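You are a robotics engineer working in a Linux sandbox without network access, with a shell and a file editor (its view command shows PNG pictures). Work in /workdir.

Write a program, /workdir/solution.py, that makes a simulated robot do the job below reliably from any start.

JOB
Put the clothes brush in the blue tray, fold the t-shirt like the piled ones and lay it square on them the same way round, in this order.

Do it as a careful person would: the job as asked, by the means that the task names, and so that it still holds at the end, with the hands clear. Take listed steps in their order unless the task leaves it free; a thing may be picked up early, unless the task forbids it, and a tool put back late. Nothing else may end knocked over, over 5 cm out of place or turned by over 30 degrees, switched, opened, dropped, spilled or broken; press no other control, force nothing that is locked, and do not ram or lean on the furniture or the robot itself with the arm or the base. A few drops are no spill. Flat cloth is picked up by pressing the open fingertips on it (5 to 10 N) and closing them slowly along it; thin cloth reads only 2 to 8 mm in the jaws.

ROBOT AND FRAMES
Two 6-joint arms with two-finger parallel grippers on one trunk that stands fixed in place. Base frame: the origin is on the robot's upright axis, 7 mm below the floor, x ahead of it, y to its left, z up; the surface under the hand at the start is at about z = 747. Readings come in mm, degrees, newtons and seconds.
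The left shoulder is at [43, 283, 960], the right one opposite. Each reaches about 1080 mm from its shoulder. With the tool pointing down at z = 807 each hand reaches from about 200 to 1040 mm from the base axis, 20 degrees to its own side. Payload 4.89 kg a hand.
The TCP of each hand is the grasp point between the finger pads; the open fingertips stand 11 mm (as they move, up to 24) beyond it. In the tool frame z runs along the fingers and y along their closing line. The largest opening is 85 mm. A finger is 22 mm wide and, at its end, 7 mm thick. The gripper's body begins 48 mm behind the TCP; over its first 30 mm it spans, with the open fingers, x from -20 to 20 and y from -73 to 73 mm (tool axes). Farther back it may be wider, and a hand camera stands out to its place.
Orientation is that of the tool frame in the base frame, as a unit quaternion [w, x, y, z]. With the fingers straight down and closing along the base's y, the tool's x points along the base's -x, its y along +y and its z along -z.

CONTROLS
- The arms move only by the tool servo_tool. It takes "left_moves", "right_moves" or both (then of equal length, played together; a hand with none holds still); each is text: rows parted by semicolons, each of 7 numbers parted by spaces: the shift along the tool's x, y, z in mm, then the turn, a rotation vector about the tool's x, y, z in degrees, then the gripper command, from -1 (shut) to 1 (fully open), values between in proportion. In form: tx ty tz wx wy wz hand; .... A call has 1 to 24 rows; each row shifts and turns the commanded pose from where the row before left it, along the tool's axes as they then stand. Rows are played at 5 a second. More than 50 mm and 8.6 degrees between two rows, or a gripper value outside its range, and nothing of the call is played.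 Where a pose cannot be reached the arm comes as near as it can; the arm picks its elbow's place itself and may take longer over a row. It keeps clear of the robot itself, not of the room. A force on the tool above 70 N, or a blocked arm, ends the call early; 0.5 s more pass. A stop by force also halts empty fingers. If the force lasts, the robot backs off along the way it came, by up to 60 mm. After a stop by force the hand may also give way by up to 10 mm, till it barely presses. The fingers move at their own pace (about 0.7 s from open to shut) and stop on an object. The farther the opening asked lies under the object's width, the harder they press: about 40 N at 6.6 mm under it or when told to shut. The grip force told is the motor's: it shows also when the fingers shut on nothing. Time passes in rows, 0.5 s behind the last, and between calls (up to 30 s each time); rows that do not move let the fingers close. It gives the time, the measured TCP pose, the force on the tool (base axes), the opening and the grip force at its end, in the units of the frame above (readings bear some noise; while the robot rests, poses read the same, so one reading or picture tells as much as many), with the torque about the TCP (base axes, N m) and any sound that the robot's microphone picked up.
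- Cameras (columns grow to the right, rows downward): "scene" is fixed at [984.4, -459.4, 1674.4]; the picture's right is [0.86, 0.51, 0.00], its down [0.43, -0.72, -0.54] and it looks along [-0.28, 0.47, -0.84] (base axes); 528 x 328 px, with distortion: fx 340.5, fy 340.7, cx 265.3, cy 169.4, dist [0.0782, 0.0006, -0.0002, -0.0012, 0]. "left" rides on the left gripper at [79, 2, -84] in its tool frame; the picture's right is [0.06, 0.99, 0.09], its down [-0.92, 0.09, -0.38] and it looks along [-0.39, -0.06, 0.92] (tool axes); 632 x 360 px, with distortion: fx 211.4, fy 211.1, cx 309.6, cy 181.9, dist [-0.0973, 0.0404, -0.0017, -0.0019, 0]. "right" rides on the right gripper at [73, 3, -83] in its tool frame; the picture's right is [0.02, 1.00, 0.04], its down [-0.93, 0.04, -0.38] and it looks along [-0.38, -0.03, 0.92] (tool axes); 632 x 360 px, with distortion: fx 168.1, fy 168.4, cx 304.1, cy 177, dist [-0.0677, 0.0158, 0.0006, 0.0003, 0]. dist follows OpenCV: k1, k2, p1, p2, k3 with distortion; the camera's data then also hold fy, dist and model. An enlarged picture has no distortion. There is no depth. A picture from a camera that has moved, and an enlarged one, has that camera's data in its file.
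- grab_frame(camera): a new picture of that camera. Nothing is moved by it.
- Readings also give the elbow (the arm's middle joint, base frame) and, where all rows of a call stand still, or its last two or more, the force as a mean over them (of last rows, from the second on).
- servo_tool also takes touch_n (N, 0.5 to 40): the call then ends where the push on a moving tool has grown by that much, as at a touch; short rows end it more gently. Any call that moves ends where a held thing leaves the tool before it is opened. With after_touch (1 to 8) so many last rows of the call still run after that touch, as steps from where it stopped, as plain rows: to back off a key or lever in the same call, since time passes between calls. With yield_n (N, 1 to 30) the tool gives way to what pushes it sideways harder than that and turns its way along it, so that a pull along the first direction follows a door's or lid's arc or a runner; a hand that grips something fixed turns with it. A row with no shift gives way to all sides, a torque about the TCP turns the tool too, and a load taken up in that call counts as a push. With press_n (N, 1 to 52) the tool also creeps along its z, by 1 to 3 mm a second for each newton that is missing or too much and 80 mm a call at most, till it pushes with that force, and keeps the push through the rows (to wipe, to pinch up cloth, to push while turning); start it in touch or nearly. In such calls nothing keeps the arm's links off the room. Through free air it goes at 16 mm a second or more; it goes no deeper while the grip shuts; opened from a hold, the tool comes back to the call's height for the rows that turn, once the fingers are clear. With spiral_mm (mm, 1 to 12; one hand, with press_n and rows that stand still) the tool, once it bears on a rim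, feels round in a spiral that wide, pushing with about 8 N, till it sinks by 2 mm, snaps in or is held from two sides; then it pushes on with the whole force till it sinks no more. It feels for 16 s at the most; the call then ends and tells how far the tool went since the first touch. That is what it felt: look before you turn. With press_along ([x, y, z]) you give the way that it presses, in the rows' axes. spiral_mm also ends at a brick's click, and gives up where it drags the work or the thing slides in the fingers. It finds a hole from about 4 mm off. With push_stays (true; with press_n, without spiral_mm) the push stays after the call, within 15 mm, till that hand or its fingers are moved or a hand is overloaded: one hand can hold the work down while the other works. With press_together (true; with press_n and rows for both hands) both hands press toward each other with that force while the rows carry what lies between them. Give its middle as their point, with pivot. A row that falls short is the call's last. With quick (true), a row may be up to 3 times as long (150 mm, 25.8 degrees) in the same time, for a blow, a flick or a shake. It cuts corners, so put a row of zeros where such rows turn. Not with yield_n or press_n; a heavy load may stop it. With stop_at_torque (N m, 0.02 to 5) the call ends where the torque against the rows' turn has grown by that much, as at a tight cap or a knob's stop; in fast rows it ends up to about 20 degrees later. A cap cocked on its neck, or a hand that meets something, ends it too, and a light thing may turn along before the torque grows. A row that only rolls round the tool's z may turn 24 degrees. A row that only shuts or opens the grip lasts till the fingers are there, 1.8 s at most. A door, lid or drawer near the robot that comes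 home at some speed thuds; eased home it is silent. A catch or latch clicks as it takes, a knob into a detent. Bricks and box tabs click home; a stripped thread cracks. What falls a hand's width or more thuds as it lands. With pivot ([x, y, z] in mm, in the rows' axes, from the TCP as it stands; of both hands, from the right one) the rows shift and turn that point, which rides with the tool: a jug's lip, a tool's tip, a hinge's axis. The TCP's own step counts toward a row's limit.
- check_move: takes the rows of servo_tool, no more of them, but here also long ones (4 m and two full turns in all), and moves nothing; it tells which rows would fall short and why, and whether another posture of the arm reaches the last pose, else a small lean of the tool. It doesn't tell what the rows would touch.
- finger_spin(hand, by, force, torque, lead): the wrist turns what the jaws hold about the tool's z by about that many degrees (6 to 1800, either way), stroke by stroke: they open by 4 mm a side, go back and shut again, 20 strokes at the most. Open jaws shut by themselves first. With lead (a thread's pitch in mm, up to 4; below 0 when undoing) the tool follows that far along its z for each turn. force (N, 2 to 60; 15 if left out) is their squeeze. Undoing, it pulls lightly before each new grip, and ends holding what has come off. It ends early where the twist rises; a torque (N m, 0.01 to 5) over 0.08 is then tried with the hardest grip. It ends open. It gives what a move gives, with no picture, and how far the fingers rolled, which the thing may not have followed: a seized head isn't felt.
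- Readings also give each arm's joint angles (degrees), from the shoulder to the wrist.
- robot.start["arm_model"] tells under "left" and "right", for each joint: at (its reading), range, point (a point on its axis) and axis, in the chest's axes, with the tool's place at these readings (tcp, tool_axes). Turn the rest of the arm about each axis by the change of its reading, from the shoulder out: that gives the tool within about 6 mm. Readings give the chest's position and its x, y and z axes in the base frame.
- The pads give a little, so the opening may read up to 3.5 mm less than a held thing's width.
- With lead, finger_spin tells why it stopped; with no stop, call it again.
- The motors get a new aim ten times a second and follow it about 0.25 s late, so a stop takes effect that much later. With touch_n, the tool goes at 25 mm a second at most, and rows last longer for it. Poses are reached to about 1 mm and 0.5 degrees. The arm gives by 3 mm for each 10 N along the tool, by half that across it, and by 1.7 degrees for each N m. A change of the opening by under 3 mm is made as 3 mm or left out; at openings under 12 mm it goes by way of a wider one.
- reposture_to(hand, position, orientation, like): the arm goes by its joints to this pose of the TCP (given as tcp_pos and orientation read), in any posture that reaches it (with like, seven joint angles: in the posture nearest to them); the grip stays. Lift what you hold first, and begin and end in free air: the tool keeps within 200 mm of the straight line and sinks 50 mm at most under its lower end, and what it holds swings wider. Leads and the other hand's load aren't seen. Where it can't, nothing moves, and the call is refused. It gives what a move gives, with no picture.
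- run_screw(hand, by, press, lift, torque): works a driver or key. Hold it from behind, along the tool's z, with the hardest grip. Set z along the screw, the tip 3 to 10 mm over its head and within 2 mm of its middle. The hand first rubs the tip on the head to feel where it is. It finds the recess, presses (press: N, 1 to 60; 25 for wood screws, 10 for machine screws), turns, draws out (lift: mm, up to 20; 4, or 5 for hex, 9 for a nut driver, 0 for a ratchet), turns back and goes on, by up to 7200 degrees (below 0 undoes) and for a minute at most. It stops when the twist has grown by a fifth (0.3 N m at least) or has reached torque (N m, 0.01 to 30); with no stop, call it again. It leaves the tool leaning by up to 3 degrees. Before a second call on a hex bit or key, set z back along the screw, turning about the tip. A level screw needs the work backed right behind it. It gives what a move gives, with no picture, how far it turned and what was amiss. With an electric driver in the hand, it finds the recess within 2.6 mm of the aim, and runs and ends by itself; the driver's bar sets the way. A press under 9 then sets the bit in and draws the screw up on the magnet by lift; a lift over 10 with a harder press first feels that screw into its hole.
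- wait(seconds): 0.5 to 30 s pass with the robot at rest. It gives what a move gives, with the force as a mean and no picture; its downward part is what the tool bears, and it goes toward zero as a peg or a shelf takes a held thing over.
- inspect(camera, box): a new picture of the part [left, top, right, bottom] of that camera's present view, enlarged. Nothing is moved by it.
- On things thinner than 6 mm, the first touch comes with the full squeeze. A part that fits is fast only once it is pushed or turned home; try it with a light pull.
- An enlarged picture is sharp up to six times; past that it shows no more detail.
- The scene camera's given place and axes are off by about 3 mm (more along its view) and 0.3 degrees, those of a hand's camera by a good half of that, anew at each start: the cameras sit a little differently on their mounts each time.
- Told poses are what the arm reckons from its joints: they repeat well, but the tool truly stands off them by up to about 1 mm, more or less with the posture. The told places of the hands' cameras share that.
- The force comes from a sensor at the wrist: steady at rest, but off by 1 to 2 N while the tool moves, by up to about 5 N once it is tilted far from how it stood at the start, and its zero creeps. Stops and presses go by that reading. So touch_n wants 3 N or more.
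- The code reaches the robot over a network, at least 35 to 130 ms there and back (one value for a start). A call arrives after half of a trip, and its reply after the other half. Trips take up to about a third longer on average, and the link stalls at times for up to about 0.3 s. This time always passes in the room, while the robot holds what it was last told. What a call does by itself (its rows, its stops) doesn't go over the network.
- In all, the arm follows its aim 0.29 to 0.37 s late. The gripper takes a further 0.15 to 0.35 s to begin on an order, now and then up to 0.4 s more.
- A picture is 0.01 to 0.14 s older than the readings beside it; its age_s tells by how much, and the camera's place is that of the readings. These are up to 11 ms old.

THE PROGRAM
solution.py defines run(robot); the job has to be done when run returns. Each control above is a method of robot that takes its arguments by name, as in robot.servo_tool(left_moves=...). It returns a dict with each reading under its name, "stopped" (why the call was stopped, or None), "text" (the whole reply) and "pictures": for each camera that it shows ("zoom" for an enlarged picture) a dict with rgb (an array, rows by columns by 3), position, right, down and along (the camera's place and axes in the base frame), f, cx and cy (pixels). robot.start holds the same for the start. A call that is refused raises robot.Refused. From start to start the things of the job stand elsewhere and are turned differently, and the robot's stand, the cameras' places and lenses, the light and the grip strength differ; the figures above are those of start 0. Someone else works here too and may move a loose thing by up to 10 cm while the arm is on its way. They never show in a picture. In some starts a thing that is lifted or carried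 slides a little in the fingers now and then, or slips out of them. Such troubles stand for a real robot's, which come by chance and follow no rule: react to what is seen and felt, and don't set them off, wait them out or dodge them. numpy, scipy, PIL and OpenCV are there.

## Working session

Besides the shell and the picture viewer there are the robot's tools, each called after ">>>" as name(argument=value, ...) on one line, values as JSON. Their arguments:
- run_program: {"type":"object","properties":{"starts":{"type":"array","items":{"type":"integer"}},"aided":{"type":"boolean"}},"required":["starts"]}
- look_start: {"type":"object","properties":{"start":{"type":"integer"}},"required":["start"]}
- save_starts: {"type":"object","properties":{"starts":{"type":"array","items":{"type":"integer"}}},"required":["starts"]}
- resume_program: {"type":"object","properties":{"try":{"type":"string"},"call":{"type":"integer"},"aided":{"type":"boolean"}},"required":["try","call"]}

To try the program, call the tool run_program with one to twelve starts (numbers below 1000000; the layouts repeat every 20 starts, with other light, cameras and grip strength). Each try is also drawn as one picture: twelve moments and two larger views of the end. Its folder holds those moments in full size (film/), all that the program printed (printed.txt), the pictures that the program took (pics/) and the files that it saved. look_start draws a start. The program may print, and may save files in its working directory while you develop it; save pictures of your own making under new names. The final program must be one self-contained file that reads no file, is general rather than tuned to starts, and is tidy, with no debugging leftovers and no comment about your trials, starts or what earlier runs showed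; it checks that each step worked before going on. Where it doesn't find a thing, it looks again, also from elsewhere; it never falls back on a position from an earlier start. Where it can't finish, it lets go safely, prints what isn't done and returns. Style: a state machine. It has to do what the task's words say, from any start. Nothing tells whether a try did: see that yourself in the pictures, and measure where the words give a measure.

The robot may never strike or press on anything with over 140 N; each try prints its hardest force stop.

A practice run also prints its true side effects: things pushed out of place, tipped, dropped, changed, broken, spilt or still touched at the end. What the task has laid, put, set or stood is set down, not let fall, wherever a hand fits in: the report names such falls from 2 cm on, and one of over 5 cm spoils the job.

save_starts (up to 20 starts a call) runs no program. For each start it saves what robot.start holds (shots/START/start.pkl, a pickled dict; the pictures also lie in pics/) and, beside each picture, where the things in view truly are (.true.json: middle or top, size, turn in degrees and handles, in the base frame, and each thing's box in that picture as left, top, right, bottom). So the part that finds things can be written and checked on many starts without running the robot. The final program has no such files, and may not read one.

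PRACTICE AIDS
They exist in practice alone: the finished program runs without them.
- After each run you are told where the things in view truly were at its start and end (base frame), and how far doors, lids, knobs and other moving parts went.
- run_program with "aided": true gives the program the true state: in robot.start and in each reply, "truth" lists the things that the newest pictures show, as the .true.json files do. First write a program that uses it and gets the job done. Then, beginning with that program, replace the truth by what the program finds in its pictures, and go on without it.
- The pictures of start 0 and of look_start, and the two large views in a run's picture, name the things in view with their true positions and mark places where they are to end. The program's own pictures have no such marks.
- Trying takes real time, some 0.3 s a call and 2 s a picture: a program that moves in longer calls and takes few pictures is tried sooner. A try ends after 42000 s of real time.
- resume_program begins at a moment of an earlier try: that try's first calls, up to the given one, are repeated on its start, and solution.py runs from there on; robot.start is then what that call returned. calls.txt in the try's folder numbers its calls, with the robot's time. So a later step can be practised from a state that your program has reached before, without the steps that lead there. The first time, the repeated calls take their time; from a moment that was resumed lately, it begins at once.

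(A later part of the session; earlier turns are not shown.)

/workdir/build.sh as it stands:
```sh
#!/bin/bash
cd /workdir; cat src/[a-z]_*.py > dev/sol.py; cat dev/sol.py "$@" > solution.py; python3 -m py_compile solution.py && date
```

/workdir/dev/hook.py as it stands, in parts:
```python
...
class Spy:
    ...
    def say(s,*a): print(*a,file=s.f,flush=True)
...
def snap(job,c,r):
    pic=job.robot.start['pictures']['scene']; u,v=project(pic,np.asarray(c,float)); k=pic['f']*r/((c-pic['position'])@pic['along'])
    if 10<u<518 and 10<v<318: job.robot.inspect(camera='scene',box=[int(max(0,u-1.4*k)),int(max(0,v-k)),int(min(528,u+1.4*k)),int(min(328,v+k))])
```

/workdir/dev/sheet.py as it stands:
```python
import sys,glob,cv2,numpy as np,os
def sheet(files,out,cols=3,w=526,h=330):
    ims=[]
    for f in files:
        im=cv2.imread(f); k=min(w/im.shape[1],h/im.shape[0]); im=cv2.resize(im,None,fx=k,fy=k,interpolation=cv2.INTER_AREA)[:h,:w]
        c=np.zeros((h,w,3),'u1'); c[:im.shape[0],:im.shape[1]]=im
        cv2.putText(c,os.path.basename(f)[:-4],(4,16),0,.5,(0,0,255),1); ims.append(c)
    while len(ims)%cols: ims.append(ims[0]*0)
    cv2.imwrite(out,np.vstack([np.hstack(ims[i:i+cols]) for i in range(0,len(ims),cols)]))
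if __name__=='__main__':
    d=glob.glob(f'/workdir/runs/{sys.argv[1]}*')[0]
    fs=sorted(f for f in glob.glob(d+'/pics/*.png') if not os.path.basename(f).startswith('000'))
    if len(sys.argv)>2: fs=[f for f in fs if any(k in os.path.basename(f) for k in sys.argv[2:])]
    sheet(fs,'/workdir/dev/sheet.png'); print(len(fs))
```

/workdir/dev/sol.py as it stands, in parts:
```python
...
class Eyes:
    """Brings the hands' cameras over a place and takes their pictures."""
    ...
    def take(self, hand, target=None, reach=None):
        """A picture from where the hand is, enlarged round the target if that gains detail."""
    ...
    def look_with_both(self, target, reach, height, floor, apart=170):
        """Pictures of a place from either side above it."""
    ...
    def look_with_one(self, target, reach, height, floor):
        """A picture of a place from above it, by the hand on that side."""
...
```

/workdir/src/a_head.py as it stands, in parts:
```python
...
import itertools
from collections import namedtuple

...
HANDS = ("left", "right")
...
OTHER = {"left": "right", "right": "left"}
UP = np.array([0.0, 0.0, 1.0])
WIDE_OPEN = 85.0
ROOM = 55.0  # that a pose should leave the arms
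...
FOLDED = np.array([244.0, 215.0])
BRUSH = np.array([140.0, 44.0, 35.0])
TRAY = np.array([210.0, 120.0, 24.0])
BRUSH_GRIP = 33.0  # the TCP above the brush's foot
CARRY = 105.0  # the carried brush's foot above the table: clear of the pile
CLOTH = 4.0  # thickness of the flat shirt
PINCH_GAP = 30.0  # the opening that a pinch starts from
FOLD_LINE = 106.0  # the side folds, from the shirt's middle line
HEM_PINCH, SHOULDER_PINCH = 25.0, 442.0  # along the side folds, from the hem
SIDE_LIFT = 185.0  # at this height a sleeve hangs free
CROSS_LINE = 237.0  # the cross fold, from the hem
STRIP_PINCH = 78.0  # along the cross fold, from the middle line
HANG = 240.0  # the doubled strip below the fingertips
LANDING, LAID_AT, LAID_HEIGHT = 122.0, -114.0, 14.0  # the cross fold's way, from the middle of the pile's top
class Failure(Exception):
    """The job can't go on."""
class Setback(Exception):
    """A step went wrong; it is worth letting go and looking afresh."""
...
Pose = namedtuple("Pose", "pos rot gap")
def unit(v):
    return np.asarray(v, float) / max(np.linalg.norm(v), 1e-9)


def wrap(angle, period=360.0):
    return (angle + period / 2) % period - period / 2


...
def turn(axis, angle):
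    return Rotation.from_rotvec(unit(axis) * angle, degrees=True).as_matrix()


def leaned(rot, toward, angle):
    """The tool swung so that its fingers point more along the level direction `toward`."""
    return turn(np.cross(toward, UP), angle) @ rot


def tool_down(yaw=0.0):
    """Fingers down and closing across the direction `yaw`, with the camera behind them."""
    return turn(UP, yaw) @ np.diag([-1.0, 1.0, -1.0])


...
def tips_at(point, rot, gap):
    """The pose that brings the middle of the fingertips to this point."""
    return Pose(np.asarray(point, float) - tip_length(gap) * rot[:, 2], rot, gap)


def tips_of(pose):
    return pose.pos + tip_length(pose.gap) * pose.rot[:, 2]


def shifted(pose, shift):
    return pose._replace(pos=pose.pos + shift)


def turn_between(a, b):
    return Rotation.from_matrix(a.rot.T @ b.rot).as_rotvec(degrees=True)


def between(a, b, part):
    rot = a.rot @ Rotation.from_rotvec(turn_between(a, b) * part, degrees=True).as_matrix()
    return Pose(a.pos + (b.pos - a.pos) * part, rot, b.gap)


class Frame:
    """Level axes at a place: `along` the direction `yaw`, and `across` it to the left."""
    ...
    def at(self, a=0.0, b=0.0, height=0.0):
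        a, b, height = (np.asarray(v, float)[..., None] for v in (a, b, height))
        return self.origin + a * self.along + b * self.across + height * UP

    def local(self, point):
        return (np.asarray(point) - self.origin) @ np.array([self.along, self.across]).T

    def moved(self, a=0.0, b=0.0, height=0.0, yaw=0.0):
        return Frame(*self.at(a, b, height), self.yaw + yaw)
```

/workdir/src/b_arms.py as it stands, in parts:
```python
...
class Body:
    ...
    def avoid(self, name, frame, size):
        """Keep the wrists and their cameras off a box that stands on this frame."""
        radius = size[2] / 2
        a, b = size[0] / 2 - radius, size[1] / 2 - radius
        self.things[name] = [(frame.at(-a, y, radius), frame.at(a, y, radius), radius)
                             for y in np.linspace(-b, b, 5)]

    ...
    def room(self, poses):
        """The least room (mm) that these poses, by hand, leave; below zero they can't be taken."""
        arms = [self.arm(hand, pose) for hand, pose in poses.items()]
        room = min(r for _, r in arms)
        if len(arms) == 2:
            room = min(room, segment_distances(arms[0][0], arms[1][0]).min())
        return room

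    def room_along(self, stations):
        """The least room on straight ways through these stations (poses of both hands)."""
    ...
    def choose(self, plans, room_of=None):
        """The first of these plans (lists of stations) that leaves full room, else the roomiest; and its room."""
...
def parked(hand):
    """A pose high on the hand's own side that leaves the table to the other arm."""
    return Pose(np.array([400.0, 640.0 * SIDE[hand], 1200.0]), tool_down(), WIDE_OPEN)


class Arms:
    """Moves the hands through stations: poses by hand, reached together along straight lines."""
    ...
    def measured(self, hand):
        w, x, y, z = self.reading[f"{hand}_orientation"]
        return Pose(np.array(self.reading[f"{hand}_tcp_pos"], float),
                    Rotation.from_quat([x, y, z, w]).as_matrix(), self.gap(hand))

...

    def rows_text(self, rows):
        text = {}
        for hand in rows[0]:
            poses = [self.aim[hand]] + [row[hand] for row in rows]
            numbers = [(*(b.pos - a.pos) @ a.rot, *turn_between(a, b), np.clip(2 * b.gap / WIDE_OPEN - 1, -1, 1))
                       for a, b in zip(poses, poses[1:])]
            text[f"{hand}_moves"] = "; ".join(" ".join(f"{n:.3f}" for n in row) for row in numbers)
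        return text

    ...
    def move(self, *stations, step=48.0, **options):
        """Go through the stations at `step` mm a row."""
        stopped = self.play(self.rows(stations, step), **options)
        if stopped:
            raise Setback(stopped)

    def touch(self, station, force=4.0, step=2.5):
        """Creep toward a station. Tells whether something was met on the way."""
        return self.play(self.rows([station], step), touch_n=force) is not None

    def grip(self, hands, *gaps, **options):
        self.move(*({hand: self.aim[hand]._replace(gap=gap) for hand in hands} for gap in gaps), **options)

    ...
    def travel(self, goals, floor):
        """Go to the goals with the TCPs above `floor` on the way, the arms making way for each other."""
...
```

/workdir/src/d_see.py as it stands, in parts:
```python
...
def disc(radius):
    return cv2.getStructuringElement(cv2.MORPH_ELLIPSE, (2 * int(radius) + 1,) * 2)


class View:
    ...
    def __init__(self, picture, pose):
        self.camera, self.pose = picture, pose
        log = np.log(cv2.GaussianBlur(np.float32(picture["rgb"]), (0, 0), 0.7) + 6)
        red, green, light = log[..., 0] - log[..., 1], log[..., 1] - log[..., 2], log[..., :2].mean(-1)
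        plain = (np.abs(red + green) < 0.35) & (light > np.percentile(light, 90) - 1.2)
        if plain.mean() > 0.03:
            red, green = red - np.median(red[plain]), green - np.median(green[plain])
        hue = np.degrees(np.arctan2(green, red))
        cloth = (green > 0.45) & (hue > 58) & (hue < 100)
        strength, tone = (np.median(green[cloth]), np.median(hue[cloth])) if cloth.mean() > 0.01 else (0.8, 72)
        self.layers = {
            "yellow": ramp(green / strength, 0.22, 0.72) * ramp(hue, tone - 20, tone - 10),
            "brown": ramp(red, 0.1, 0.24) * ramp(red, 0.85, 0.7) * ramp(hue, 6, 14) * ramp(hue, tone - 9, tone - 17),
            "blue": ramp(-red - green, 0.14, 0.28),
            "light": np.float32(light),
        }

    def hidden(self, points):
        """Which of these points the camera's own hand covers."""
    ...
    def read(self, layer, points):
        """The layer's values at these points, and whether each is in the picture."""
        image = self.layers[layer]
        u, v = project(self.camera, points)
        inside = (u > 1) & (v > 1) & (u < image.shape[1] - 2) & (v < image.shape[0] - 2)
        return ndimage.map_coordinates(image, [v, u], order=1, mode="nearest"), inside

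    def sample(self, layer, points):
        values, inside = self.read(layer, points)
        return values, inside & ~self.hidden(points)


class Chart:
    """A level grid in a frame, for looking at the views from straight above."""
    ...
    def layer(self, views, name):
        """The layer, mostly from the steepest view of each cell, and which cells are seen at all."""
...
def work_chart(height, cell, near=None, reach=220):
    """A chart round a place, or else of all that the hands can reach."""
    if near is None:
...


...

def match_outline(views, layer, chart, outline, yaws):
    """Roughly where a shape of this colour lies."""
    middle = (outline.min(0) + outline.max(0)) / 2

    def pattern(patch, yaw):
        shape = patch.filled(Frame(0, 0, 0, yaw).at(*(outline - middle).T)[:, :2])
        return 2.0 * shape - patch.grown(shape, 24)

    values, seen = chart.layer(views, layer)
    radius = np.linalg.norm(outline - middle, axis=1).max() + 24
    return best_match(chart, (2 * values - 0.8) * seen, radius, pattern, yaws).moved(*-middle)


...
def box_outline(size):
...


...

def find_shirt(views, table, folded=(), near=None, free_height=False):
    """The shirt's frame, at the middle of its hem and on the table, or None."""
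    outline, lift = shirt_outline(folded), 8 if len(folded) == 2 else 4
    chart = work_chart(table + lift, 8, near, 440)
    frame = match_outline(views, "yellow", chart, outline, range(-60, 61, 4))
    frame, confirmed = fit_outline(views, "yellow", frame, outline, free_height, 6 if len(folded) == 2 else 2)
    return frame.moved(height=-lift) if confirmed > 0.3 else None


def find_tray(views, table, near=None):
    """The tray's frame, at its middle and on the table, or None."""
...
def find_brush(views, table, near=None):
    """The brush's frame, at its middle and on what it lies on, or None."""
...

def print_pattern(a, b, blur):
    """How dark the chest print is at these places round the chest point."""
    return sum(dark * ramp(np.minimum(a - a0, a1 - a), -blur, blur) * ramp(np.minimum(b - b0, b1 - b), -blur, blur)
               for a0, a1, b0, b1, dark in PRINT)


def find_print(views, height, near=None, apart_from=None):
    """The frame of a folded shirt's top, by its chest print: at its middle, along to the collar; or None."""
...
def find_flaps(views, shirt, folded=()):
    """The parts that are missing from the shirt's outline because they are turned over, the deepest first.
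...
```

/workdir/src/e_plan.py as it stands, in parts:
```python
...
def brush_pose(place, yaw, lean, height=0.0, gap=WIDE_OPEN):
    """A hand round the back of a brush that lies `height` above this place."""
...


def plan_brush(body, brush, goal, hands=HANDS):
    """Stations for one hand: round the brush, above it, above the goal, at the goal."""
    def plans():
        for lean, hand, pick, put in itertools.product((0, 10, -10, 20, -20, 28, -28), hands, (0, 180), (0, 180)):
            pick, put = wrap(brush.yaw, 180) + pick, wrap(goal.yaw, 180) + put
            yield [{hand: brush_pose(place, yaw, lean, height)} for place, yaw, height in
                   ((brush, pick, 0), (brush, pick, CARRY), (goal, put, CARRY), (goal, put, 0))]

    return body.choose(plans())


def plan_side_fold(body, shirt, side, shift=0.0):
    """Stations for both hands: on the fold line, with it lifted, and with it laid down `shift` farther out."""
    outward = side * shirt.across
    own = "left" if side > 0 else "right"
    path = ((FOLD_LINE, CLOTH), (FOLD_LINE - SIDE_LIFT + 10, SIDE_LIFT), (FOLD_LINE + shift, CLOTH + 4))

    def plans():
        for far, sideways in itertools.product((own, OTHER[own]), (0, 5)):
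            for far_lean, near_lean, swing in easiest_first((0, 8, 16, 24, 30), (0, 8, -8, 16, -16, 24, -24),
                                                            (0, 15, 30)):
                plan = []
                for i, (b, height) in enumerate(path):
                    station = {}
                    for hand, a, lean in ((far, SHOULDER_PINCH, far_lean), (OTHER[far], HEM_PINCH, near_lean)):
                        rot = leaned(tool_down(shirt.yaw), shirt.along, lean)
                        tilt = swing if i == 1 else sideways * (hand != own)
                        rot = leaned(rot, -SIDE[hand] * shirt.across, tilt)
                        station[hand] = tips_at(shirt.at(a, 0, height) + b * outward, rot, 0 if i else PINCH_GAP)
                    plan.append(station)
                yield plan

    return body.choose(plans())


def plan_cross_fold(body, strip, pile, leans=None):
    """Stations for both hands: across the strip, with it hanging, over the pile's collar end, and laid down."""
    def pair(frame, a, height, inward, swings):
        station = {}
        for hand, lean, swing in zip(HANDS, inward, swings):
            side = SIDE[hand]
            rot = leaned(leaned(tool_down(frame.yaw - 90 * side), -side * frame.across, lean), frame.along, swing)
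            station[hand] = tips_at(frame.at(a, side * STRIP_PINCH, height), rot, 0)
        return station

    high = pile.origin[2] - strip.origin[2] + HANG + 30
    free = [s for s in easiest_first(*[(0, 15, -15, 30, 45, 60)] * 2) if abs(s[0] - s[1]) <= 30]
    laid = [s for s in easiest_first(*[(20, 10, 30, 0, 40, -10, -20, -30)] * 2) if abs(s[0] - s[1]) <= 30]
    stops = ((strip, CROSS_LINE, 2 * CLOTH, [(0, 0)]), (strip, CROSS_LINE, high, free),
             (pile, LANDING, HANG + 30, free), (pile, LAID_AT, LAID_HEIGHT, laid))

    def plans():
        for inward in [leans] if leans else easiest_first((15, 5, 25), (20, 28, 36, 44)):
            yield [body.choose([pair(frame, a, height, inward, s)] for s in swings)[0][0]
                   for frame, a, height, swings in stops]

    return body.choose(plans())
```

View /workdir/runs/003_start14/film.png

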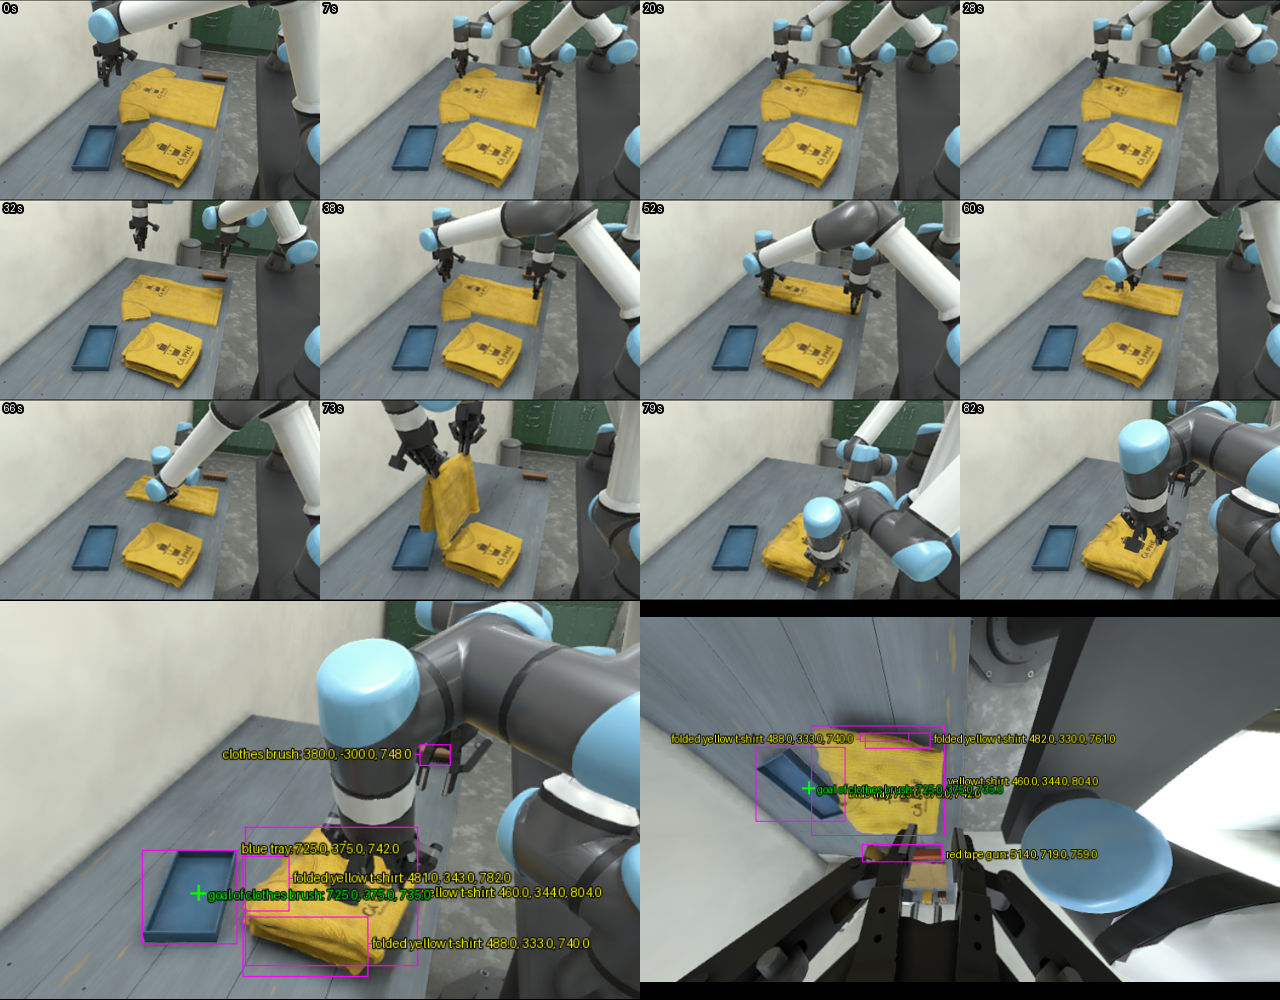

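```bash
cd /workdir && python3 - <<'E'
import re
def sub(path,a,b,n=1):
    s=open(path).read(); assert s.count(a)>=1,(path,a); open(path,'w').write(s.replace(a,b) if n==0 else s.replace(a,b,n))
sub('src/a_head.py',"CARRY = 105.0  # the carried brush's foot above the table: clear of the pile\n",
"CARRY_LOW, CARRY_HIGH = 44.0, 105.0  # the carried brush's foot above the table: clear of the tray, of the pile\n")
sub('src/a_head.py',"CROSS_LINE = 237.0","CROSS_LINE = 234.0")
sub('src/a_head.py',"from collections import namedtuple","from collections import Counter, namedtuple")
sub('src/a_head.py',"PINCH_GAP = 30.0  # the opening that a pinch starts from\n","STROKE = 6.5  # the fingertips above the table where they stroke a turned-over part back\nPINCH_GAP, STRIP_GAP = 30.0, 40.0  # the openings that a pinch starts from: on one layer, on the folded strip\n")
sub('src/d_see.py','''        values, inside = self.read(layer, points)
        return values, inside & ~self.hidden(points)
''','''        values, inside = self.read(layer, points)
        if layer == "blue":
            inside &= self.read("near brown", points)[0] < 0.5
        return values, inside & ~self.hidden(points)
''')
sub('src/d_see.py','''            "light": np.float32(light),
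        }
''','''            "light": np.float32(light),
        }
        self.layers["near brown"] = cv2.dilate(cv2.erode(self.layers["brown"], disc(3)), disc(7))
''')
s=open('src/e_plan.py').read()
i=s.index('def plan_brush'); j=s.index('def plan_side_fold')
s=s[:i]+'''def plan_brush(body, brush, goal, hands=HANDS):
    """Stations for one hand: round the brush, above it, above the goal, at the goal."""
    def plans():
        for lean, hand, pick, put in itertools.product((0, 10, -10, 20, -20, 28, -28), hands, (0, 180), (0, 180)):
            pick, put = wrap(brush.yaw, 180) + pick, wrap(goal.yaw, 180) + put
            yield [{hand: brush_pose(place, yaw, lean, height)} for place, yaw, height in
                   ((brush, pick, 0), (brush, pick, CARRY_HIGH), (goal, put, CARRY_HIGH), (goal, put, 0))]

    return body.choose(plans())


def plan_carry(body, hand, begin, end, pile, table):
    """Stations that carry the brush low round the pile to above `end`, or else high over it."""
    def clear(a, b):
        for part in np.linspace(0, 1, 16):
            pose = between(a, b, part)
            along = unit(np.cross(pose.rot[:, 1], UP))
            spots = pile.local(pose.pos + np.outer([-0.5, 0, 0.5], BRUSH[0] * along))
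            if np.linalg.norm(np.maximum(np.abs(spots) - FOLDED / 2, 0), axis=1).min() < 58:
                return False
        return True

    def plans():
        halfway = between(begin, end, 0.5)
        corners = [halfway.pos] + [end.pos + [ahead, -np.sign(end.pos[1] - begin.pos[1]) * 280, 0]
                                   for ahead in (-50, 0, 50)]
        for height, corner, other_way in itertools.product((CARRY_LOW, CARRY_HIGH), corners, (0, 180)):
            way = [begin, Pose((begin.pos + corner) / 2, turn(UP, other_way) @ halfway.rot, 0),
                   end._replace(pos=corner), end]
            way = [Pose(np.array([*p.pos[:2], table + BRUSH_GRIP + height]), p.rot, 0) for p in way]
            if height == CARRY_HIGH or all(map(clear, way, way[1:])):
                yield [{hand: pose} for pose in way]

    return body.choose(plans(), lambda plan: body.room_along(plan) + 10)[0]


def plan_stroke(body, flap):
    """Stations for one hand that strokes a turned-over part back with its shut fingertips."""
    def plans():
        hands = HANDS if flap.tip[1] > 0 else HANDS[::-1]
        for lean, hand, yaw in itertools.product((0, 10, 20, 30), hands, (90, 270)):
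            away = unit((flap.crease.origin - body.base[hand]) * [1, 1, 0])
            rot = leaned(tool_down(flap.crease.yaw + yaw), away, lean)
            height = STROKE + 11 * abs(rot[2, 0]) + 7 * abs(rot[2, 1])
            yield [{hand: tips_at(flap.crease.at(a, 0, height), rot, 0), OTHER[hand]: parked(OTHER[hand])}
                   for a in (-flap.depth - 15, flap.depth + 5)]

    return body.choose(plans())[0]


'''+s[j:]
s=s.replace('''    def pair(frame, a, height, inward, swings):''','''    def pair(frame, a, height, gap, inward, swings):''').replace("side * STRIP_PINCH, height), rot, 0)","side * STRIP_PINCH, height), rot, gap)")
s=s.replace('''    stops = ((strip, CROSS_LINE, 2 * CLOTH, [(0, 0)]), (strip, CROSS_LINE, high, free),
             (pile, LANDING, HANG + 30, free), (pile, LAID_AT, LAID_HEIGHT, laid))''','''    stops = ((strip, CROSS_LINE, 2 * CLOTH + 2, STRIP_GAP, [(0, 0)]), (strip, CROSS_LINE, high, 0, free),
             (pile, LANDING, HANG + 30, 0, free), (pile, LAID_AT, LAID_HEIGHT, 0, laid))''')
s=s.replace('''[pair(frame, a, height, inward, s)] for s in swings)[0][0]
                   for frame, a, height, swings in stops]''','''[pair(*stop, inward, s)] for s in swings)[0][0] for *stop, swings in stops]''')
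open('src/e_plan.py','w').write(s)
sub('src/a_head.py','''def turn_between(a, b):''','''def lifted(station, height):
    return {hand: shifted(pose, height * UP) for hand, pose in station.items()}


def turn_between(a, b):''')
E
cat > src/g_job.py <<'E'
# ---------------------------------------------------------------- the job

class Job:
    """The state machine: each state is a method that returns the next one, the last one None."""

    SURVEY_SPOTS = [(560, 50), (720, 250), (560, -200), (720, -100), (480, 350), (380, 0)]
    MOST_SETBACKS = 8

    def __init__(self, robot):
        self.robot = robot
        self.arms = Arms(robot)
        self.body = self.arms.body
        self.eyes = Eyes(robot, self.arms)
        self.table = 747.0
        self.views = []
        self.shirt = self.brush = self.tray = self.pile = self.flap = self.plan = self.brush_goal = None
        self.folded, self.stroked, self.tries = [], [], Counter()
        self.to_do = ["put the brush in the tray", "fold the t-shirt", "lay it square on the pile"]
        self.resume = self.survey

    def run(self):
        state = self.survey
        while state:
            try:
                state = state()
            except (Setback, self.robot.Refused) as setback:
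                print(f"{state.__name__}: {setback}")
                if not self.may_try("recover", self.MOST_SETBACKS):
                    raise Failure("too many steps went wrong") from setback
                state = self.recover

    # ---- helpers

    @property
    def floor(self):
        """The height that the TCPs travel above."""
        return self.table + BRUSH_GRIP + CARRY_HIGH

    def may_try(self, what, most):
        self.tries[what] += 1
        return self.tries[what] <= most

    def search(self, name, finder, views):
        """Look for a thing in the given views, then from one survey spot after the other."""
        found = finder(views) if views else None
        for x, y in self.SURVEY_SPOTS:
            if found is None:
                self.views = self.eyes.look_with_both(np.array([x, y, self.table]), (350, 700), 590, self.floor, 250)
                found = finder(self.views)
        if found is None:
            raise Failure(f"I can't find the {name}")
        return found

    def locate(self, name, finder, last_seen):
        """Look closely at where a thing was last seen; if it isn't there, search for it and look closely again."""
        for _ in range(3):
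            if last_seen is None:
                last_seen = self.search(name, lambda views: finder(views, None), self.views)
            found = finder(self.eyes.look_with_one(last_seen.origin, 170, 380, self.floor), last_seen.origin)
            if found is not None and np.linalg.norm(last_seen.local(found.origin)) < 50:
                return found
            last_seen, self.views = found, []
        raise Failure(f"I can't make out the {name}")

    def locate_pile(self):
        height = self.pile.origin[2]
        self.note_pile(self.locate("pile", lambda views, near: find_print(views, height, near, self.shirt.at(340)),
                                   self.pile))

    def note_pile(self, pile):
        self.pile, height = pile, max(pile.origin[2] - self.table, 40)
        self.body.avoid("pile", pile.moved(height=-height), [*FOLDED, height + 5])

    def pinch(self, station, force):
        """Pinch up the cloth under both hands."""
        self.arms.travel(lifted(station, 40), self.floor)
        self.arms.move(station, step=20)
        for wider in (0, 12):
            gap = station["left"].gap + wider
            self.arms.grip(HANDS, gap, gap, gap, gap / 2, 0, press_n=force)
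            if all(self.arms.holds(hand) for hand in HANDS):
                return
            self.arms.move({hand: shifted(pose, 6 * UP)._replace(gap=gap + 12) for hand, pose in station.items()})
        raise Setback("the pinch caught no cloth")

    def release(self, hands):
        """Open just enough to let go, and rise."""
        self.arms.move({hand: self.arms.aim[hand]._replace(gap=min(self.arms.gap(hand) + 24, WIDE_OPEN))
                        for hand in hands})
        self.arms.move(lifted({hand: self.arms.aim[hand] for hand in hands}, 70), step=25)

    def let_go(self):
        """Set down whatever the hands hold."""
        hands = [hand for hand in HANDS if self.arms.holds(hand)]
        if hands:
            station = {hand: self.arms.aim[hand] for hand in hands}
            drop = min(tips_of(pose)[2] for pose in station.values()) - self.table - CLOTH
            self.arms.touch(lifted(station, -drop), 5, 5)
            self.release(hands)

    # ---- states: getting to know the place

    def survey(self):
        self.shirt = self.search("t-shirt", lambda views: find_shirt(views, self.table, free_height=True), [])
        self.table = self.shirt.origin[2]
        self.note_pile(self.search("pile", lambda views: find_print(views, self.table + 58, None, self.shirt.at(340)),
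                                   self.views))
        return self.feel_table

    def feel_table(self):
        for b, a in itertools.product((-230, 230), (220, 140, 60)):
            hand, spot = "left" if b > 0 else "right", self.shirt.at(a, b)
            above = {hand: tips_at(spot + 50 * UP, tool_down(), 0), OTHER[hand]: parked(OTHER[hand])}
            chart = work_chart(self.table + 10, 6, spot, 30)
            taken = any(chart.layer(self.views, name)[0].max() > 0.5 for name in ("yellow", "brown", "blue"))
            if taken or self.body.room(above) < ROOM / 2:
                continue
            self.arms.travel(above, self.floor)
            touched = self.arms.touch({hand: shifted(above[hand], -70 * UP)}, step=3)
            height = tips_of(self.arms.measured(hand))[2]
            self.arms.move(above)
            if touched and abs(height - self.table) < 18:
                self.table = height
                self.resume = self.look_for_brush
                return self.look_for_brush
        raise Setback("I can't feel the table")

    # ---- states: the brush

    def look_for_brush(self):
        self.tray = self.locate("tray", lambda views, near: find_tray(views, self.table, near), self.tray)
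        self.body.avoid("tray", self.tray, TRAY)
        self.brush = self.locate("brush", lambda views, near: find_brush(views, self.table, near), self.brush)
        corners = self.tray.local(self.brush.at(*box_outline(BRUSH).T))
        if self.brush_goal == "reached" and (np.abs(corners) < TRAY[:2] / 2).all():
            self.to_do.pop(0)
            self.resume = self.examine_shirt
            return self.examine_shirt
        return self.aim_at_brush

    def aim_at_brush(self):
        """Hover over the brush until it is seen where the hand is aimed."""
        hands = HANDS
        for _ in range(4):
            self.brush_goal = "tray"
            self.plan, room = plan_brush(self.body, self.brush, self.tray, hands)
            if room < ROOM - 10:
                self.brush_goal = "halfway"
                self.plan, room = plan_brush(self.body, self.brush, self.shirt.moved(200), hands)
            hands = list(self.plan[0])
            self.arms.travel({**self.plan[1], OTHER[hands[0]]: parked(OTHER[hands[0]])}, self.floor)
            aimed, self.brush = self.brush, find_brush([self.eyes.take(hands[0])], self.table, self.brush.origin)
            if self.brush is None:
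                raise Setback("the brush isn't under the hand")
            if np.linalg.norm(aimed.local(self.brush.origin)) < 5 and abs(wrap(aimed.yaw - self.brush.yaw, 180)) < 4:
                return self.grasp_brush
        raise Setback("I can't aim at the brush")

    def grasp_brush(self):
        (hand, _), = self.plan[0].items()
        self.arms.move(lifted(self.plan[0], 32), step=25)
        if not lies_there(self.eyes.take(hand), self.brush):
            raise Setback("the brush is no longer where I aimed")
        if self.arms.touch(self.plan[0], 6, 5):
            raise Setback("the fingers met something beside the brush")
        self.arms.grip([hand], BRUSH[1] + 10, 0, 0)
        if not BRUSH[2] - 8 < self.arms.gap(hand) < BRUSH[1] + 10:
            raise Setback("the brush isn't in the fingers")
        return self.carry_brush

    def carry_brush(self):
        (hand, end), = self.plan[-1].items()
        self.brush = None
        way = plan_carry(self.body, hand, self.arms.aim[hand], end, self.pile, self.table)
        self.arms.move(way[0], step=15)
        self.arms.move(*way[1:], step=35)
        if self.brush_goal == "tray":
            tray = find_tray([self.eyes.take(hand)], self.table, self.tray.origin)
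            print("tray at hover", self.tray, tray)
        return self.set_brush_down

    def set_brush_down(self):
        (hand, end), = self.plan[-1].items()
        if not self.arms.holds(hand):
            raise Setback("the brush has left the fingers")
        if not self.arms.touch({hand: shifted(end, -8 * UP)._replace(gap=0)}, 5, 3):
            raise Setback("the brush met no support")
        self.release([hand])
        self.brush = Frame(*end.pos[:2], self.table)
        if self.brush_goal == "tray":
            self.brush_goal = "reached"
        return self.look_for_brush

    # ---- states: the shirt

    def examine_shirt(self):
        self.views = self.eyes.look_with_both(self.shirt.at(250), (285, 330), 600, self.floor)
        self.shirt = self.search("t-shirt", lambda views: find_shirt(views, self.table, self.folded,
                                                                     self.shirt.at(250), self.pile), self.views)
        if not self.folded:
            for self.flap in find_flaps(self.views, self.shirt):
                if sum(np.linalg.norm(self.flap.tip - tip) < 70 for tip in self.stroked) < 2:
                    return self.stroke_flap
        return self.fold_side if len(self.folded) < 2 else self.lift_strip

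    def stroke_flap(self):
        self.stroked.append(self.flap.tip)
        begin, end = plan_stroke(self.body, self.flap)
        self.arms.travel(lifted(begin, 40), self.floor)
        self.arms.move(begin, step=15)
        self.arms.move(end, step=20)
        return self.examine_shirt

    def fold_side(self):
        side = 1 if self.folded else -1
        (on_line, raised, laid), _ = plan_side_fold(self.body, self.shirt, side)
        self.pinch(on_line, 7)
        self.arms.move(raised, step=35)
        self.arms.move(laid, step=30)
        self.release(HANDS)
        self.folded.append(side)
        return self.examine_shirt

    def lift_strip(self):
        self.locate_pile()
        self.plan, _ = plan_cross_fold(self.body, self.shirt, self.pile)
        self.pinch(self.plan[0], 8)
        self.arms.move(self.plan[1], step=35)
        self.arms.move(self.plan[2], step=30)
        return self.lay_strip

    def lay_strip(self):
        pile = find_print([self.eyes.take(hand) for hand in HANDS], self.pile.origin[2], self.pile.origin)
        print("pile at hover", self.pile, pile)
        self.arms.move(lifted(self.plan[2], -38), self.plan[3], step=25)
        self.release(HANDS)
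        self.to_do.pop(0)
        self.resume = self.check_pile
        return self.check_pile

    def check_pile(self):
        views = self.eyes.look_with_one(self.pile.origin, 170, 380, self.pile.origin[2] + 140)
        laid = find_print(views, self.pile.origin[2] + 22, self.pile.origin)
        print("laid", self.pile, laid)
        self.to_do.pop(0)
        return self.finish

    def finish(self):
        self.arms.travel({hand: parked(hand) for hand in HANDS}, self.floor + 60)

    def recover(self):
        self.let_go()
        self.views = []
        return self.resume


def run(robot):
    job = Job(robot)
    try:
        job.run()
    except Failure as failure:
        print(f"Stopped: {failure}. Not done: {', '.join(job.to_do)}.")
        try:
            job.let_go()
            job.finish()
        except (Setback, robot.Refused) as setback:
            print(f"The hands may not be clear: {setback}")
E
python3 - <<'E'
def sub(path,a,b,n=1):
    s=open(path).read(); assert s.count(a)>=1,(path,a); open(path,'w').write(s.replace(a,b) if n==0 else s.replace(a,b,n))
import os; os.chdir('/workdir')
sub('src/b_arms.py','''    def rows_text(self, rows):''','''    def holds(self, hand):
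        return self.aim[hand].gap == 0 and self.gap(hand) > 1.2

    def rows_text(self, rows):''')
sub('src/d_see.py','''def match_outline(views, layer, chart, outline, yaws):
    """Roughly where a shape of this colour lies."""''','''def match_outline(views, layer, chart, outline, yaws, within=True):
    """Roughly where a shape of this colour lies, `within` a part of the chart."""''')
sub('src/d_see.py',"(2 * values - 0.8) * seen, radius","(2 * values * within - 0.8) * seen, radius")
sub('src/d_see.py',"def find_shirt(views, table, folded=(), near=None, free_height=False):","def find_shirt(views, table, folded=(), near=None, pile=None, free_height=False):")
sub('src/d_see.py','''    frame = match_outline(views, "yellow", chart, outline, range(-60, 61, 4))''','''    off_pile = pile is None or (np.abs(pile.local(chart.points)) > FOLDED / 2).any(-1)
    frame = match_outline(views, "yellow", chart, outline, range(-60, 61, 4), off_pile)''')
open('dev/ed.py','w').write('''import os; os.chdir('/workdir')
def sub(path,a,b,n=1):
    s=open(path).read(); assert s.count(a)>=1,(path,a); open(path,'w').write(s.replace(a,b) if n==0 else s.replace(a,b,n))
def block(path,a,b,new):
    s=open(path).read(); i=s.index(a); j=s.index(b,i) if b else len(s); open(path,'w').write(s[:i]+new+s[j:])
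''')
E
cat > dev/full.py <<'E'
_run=run
def _wrap(name):
    f=getattr(Job,name)
    def g(self):
        self.robot.say('==',name)
        try: return f(self)
        finally:
            self.robot.say('   =>',name,'shirt',self.shirt,'pile',self.pile,'tray',self.tray,'brush',self.brush,'table %.1f'%self.table)
            if name=='stroke_flap': print('stroke',self.shirt.local(self.flap.tip).round().tolist(),round(self.flap.depth))
            if name=='finish':
                snap(self,self.pile.origin,170); print('real',round(_time.time()-self.robot._t))
    g.__name__=name; setattr(Job,name,g)
for _n in 'survey feel_table look_for_brush aim_at_brush grasp_brush carry_brush set_brush_down examine_shirt stroke_flap fold_side lift_strip lay_strip check_pile finish recover'.split(): _wrap(_n)
def run(robot): _run(Spy(robot))
E
./build.sh dev/hook.py dev/full.py
```

```text
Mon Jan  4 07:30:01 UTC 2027
```

>>> run_program(starts=[0], aided=true)

```text
start 0: the program crashed; ended at 23 s after 13 calls; force stops 0; side effects: none; picture: runs/010_start0/film.png
truly, at the start (base frame, mm): clothes brush middle [637.0, -349.0, 764.0], turned -18.0 degrees; blue tray top [901.0, 373.0, 751.0], turned -109.0 degrees; yellow t-shirt middle [725.0, -48.0, 750.0], its own corners (two of the hem, then the upper outer ends) [[484.0, 137.0, 749.0], [463.0, -222.0, 749.0], [719.0, -144.0, 757.0], [876.0, 208.0, 749.0]], the middle of its top edge [949.0, -74.0, 749.0], 93% lying open; folded yellow t-shirt middle [624.0, 350.0, 799.0], turned -79.0 degrees; folded yellow t-shirt middle [630.0, 349.0, 778.0], turned -78.0 degrees; folded yellow t-shirt middle [635.0, 356.0, 757.0], turned -81.0 degrees; blue tray middle [901.0, 373.0, 759.0], turned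 -109.0 degrees
truly, at the end (base frame, mm): clothes brush middle [637.0, -349.0, 764.0], turned -18.0 degrees; blue tray top [901.0, 373.0, 751.0], turned -109.0 degrees; yellow t-shirt middle [725.0, -48.0, 750.0], its own corners (two of the hem, then the upper outer ends) [[484.0, 137.0, 749.0], [463.0, -222.0, 749.0], [719.0, -144.0, 757.0], [876.0, 208.0, 749.0]], the middle of its top edge [949.0, -74.0, 749.0], 93% lying open
Traceback (most recent call last):
  File "solution.py", line 1132, in run
    def run(robot): _run(Spy(robot))
                    ~~~~^^^^^^^^^^^^
  File "solution.py", line 1085, in run
    job.run()
    ~~~~~~~^^
  File "solution.py", line 850, in run
    state = state()
  File "solution.py", line 1124, in g
    try: return f(self)
                ~^^^^^^
  File "solution.py", line 987, in grasp_brush
    if not lies_there(self.eyes.take(hand), self.brush):
           ^^^^^^^^^^
NameError: name 'lies_there' is not defined
```

```bash
cd /workdir && cat runs/010_start0/log.txt | grep -v '  T ' | cut -c1-220; cd dev; python3 - <<'E'
from ed import *
sub('src/d_see.py','''def print_pattern(a, b, blur):''','''def lies_there(view, brush):
    """Whether a close picture shows the brush on this frame, with room for the fingers beside it."""
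    chart = Chart(brush.moved(height=0.9 * BRUSH[2]), (-52, 52), (-52, 52), 4)
    brown, seen = chart.layer([view], "brown")
    on, beside = seen & (np.abs(chart.b) < 14), seen & (np.abs(chart.b) > 34)
    return (brown[on] > 0.5).sum() > 0.85 * on.sum() and (brown[beside] > 0.5).sum() <= 0.1 * beside.sum()


def print_pattern(a, b, blur):''')
E
cd ..; ./build.sh dev/hook.py dev/full.py; python3 -m pyflakes solution.py 2>&1 | head; wc -l src/*; python3 dev/sheet.py 010
```

```text
== survey
#1 servo  real=2 t=2.4 | l [570.8,297.5,1239.6] F[0.2,-0.2,-0.6] g85.2/0.0 | r [577.1,-204.5,1248.0] F[0.5,-0.7,-0.4] g85.2/0.1 
#2 grab_ {'camera': 'left'} real=2 
#3 inspe {'camera': 'right', 'box': [171, 0, 632, 234]} real=3 
   => survey shirt (473 -43 745 -3.3) pile (623 356 802 11.7) tray None brush None table 745.3
== feel_table
#4 servo  real=5 t=6.0 | l [400.0,639.8,1200.0] F[0.4,-0.1,0.3] g85.2/0.1 | r [678.9,-285.2,818.9] F[0.4,-0.4,0.0] g0.0/23.5 
#5 servo {'touch_n': 4.0} real=9 t=10.3 | r [678.9,-285.2,771.8] F[0.3,-0.3,0.7] g0.0/23.5 stopped in row 19 (right hand): the force on the tool changed by as much as was asked; the
#6 servo  real=10 t=11.2 | l [399.9,639.8,1200.1] F[-0.1,-0.1,0.1] g85.2/0.1 | r [678.3,-286.4,819.5] F[0.4,-1.0,-0.6] g0.0/23.9 
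   => feel_table shirt (473 -43 745 -3.3) pile (623 356 802 11.7) tray None brush None table 747.8
== look_for_brush
#7 servo  real=13 t=15.2 | l [880.5,371.3,1050.1] F[-0.2,0.4,0.0] g85.2/0.2 | r [400.0,-639.0,1201.0] F[0.5,-0.3,-0.1] g85.2/0.1 
#8 inspe {'camera': 'left', 'box': [227, 19, 453, 218]} real=13 
#9 servo  real=16 t=19.1 | l [400.1,640.0,1199.8] F[0.2,-0.3,0.0] g85.2/0.0 | r [678.4,-351.4,1045.0] F[0.3,-1.0,0.1] g85.2/0.1 
#10 inspe {'camera': 'right', 'box': [225, 29, 406, 195]} real=17 
   => look_for_brush shirt (473 -43 745 -3.3) pile (623 356 802 11.7) tray (901 374 748 71.6) brush (635 -349 748 161.6) table 747.8
== aim_at_brush
#11 servo  real=18 t=21.1 | l [399.9,639.8,1199.9] F[0.2,-0.2,-0.1] g85.2/0.2 | r [635.5,-349.5,885.9] F[0.2,0.4,0.6] g85.2/0.0 
#12 grab_ {'camera': 'right'} real=19 
   => aim_at_brush shirt (473 -43 745 -3.3) pile (623 356 802 11.7) tray (901 374 748 71.6) brush (635 -348 748 162.3) table 747.8
== grasp_brush
#13 servo  real=19 t=22.5 | r [635.3,-349.4,813.1] F[0.8,0.1,0.6] g85.2/0.0 
   => grasp_brush shirt (473 -43 745 -3.3) pile (623 356 802 11.7) tray (901 374 748 71.6) brush (635 -348 748 162.3) table 747.8
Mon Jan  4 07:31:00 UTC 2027
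python3.13: No module named pyflakes
  142 src/a_head.py
  205 src/b_arms.py
  317 src/d_see.py
  111 src/e_plan.py
   58 src/f_eyes.py
  267 src/g_job.py
 1100 total
5
```

View /workdir/dev/sheet.png

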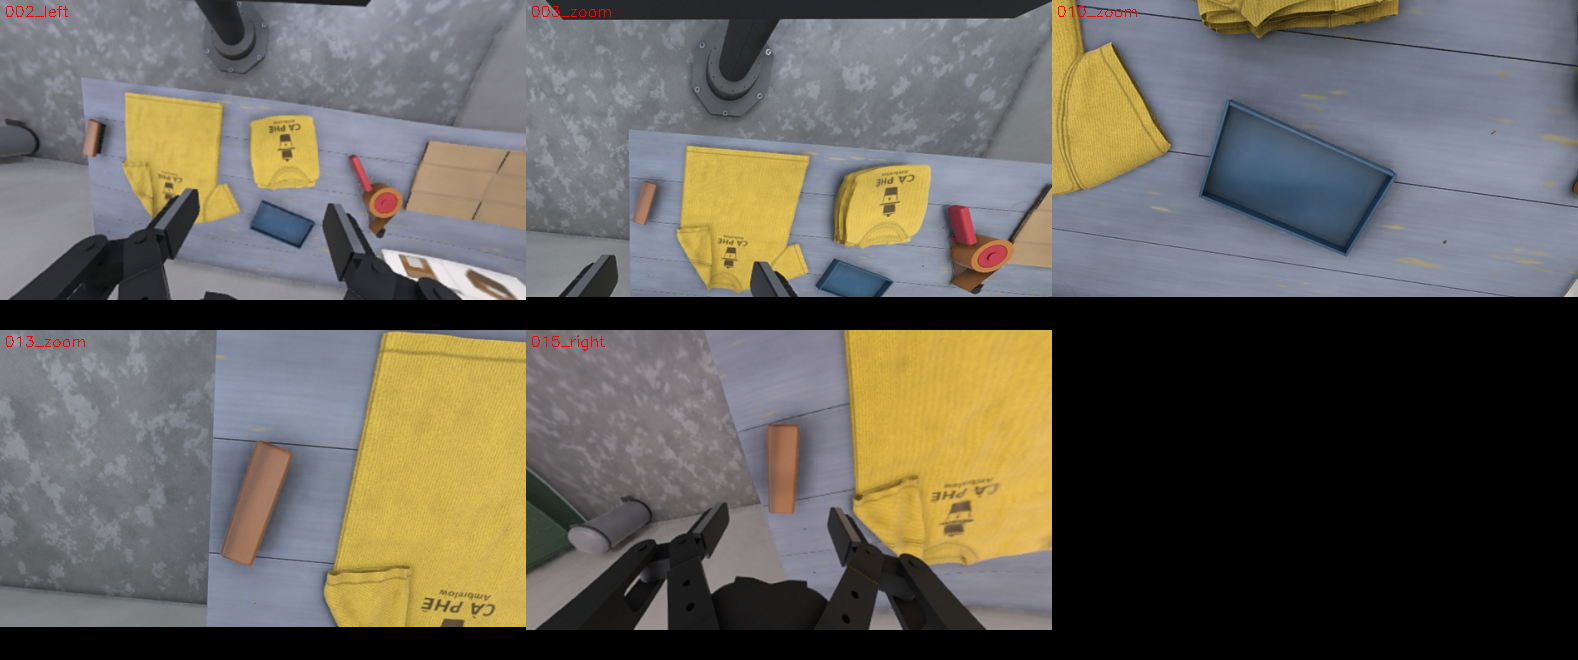

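>>> run_program(starts=[0], aided=true)

```text
start 0: the program ran to its end; ended at 173 s after 86 calls; force stops 0; side effects: none; picture: runs/011_start0/film.png
truly, at the start (base frame, mm): clothes brush middle [637.0, -349.0, 764.0], turned -18.0 degrees; blue tray top [901.0, 373.0, 751.0], turned -109.0 degrees; yellow t-shirt middle [725.0, -48.0, 750.0], its own corners (two of the hem, then the upper outer ends) [[484.0, 137.0, 749.0], [463.0, -222.0, 749.0], [719.0, -144.0, 757.0], [876.0, 208.0, 749.0]], the middle of its top edge [949.0, -74.0, 749.0], 93% lying open; folded yellow t-shirt middle [624.0, 350.0, 799.0], turned -79.0 degrees; folded yellow t-shirt middle [630.0, 349.0, 778.0], turned -78.0 degrees; folded yellow t-shirt middle [635.0, 356.0, 757.0], turned -81.0 degrees; blue tray middle [901.0, 373.0, 759.0], turned -109.0 degrees
truly, at the end (base frame, mm): clothes brush middle [899.0, 376.0, 769.0], turned 72.0 degrees; blue tray top [901.0, 373.0, 751.0], turned -109.0 degrees; yellow t-shirt middle [610.0, 351.0, 820.0], its own corners (two of the hem, then the upper outer ends) [[698.0, 455.0, 817.0], [726.0, 270.0, 812.0], [650.0, 360.0, 818.0], [666.0, 356.0, 822.0]], the middle of its top edge [731.0, 380.0, 811.0], 33% lying open
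tray at hover (899 374 748 71.5) (900 372 748 71.4)
stroke [375.0, -276.0] 126
pile at hover (625 356 797 11.5) (626 357 801 11.6)
laid (625 356 797 11.5) (629 357 813 12.8)
real 827
```

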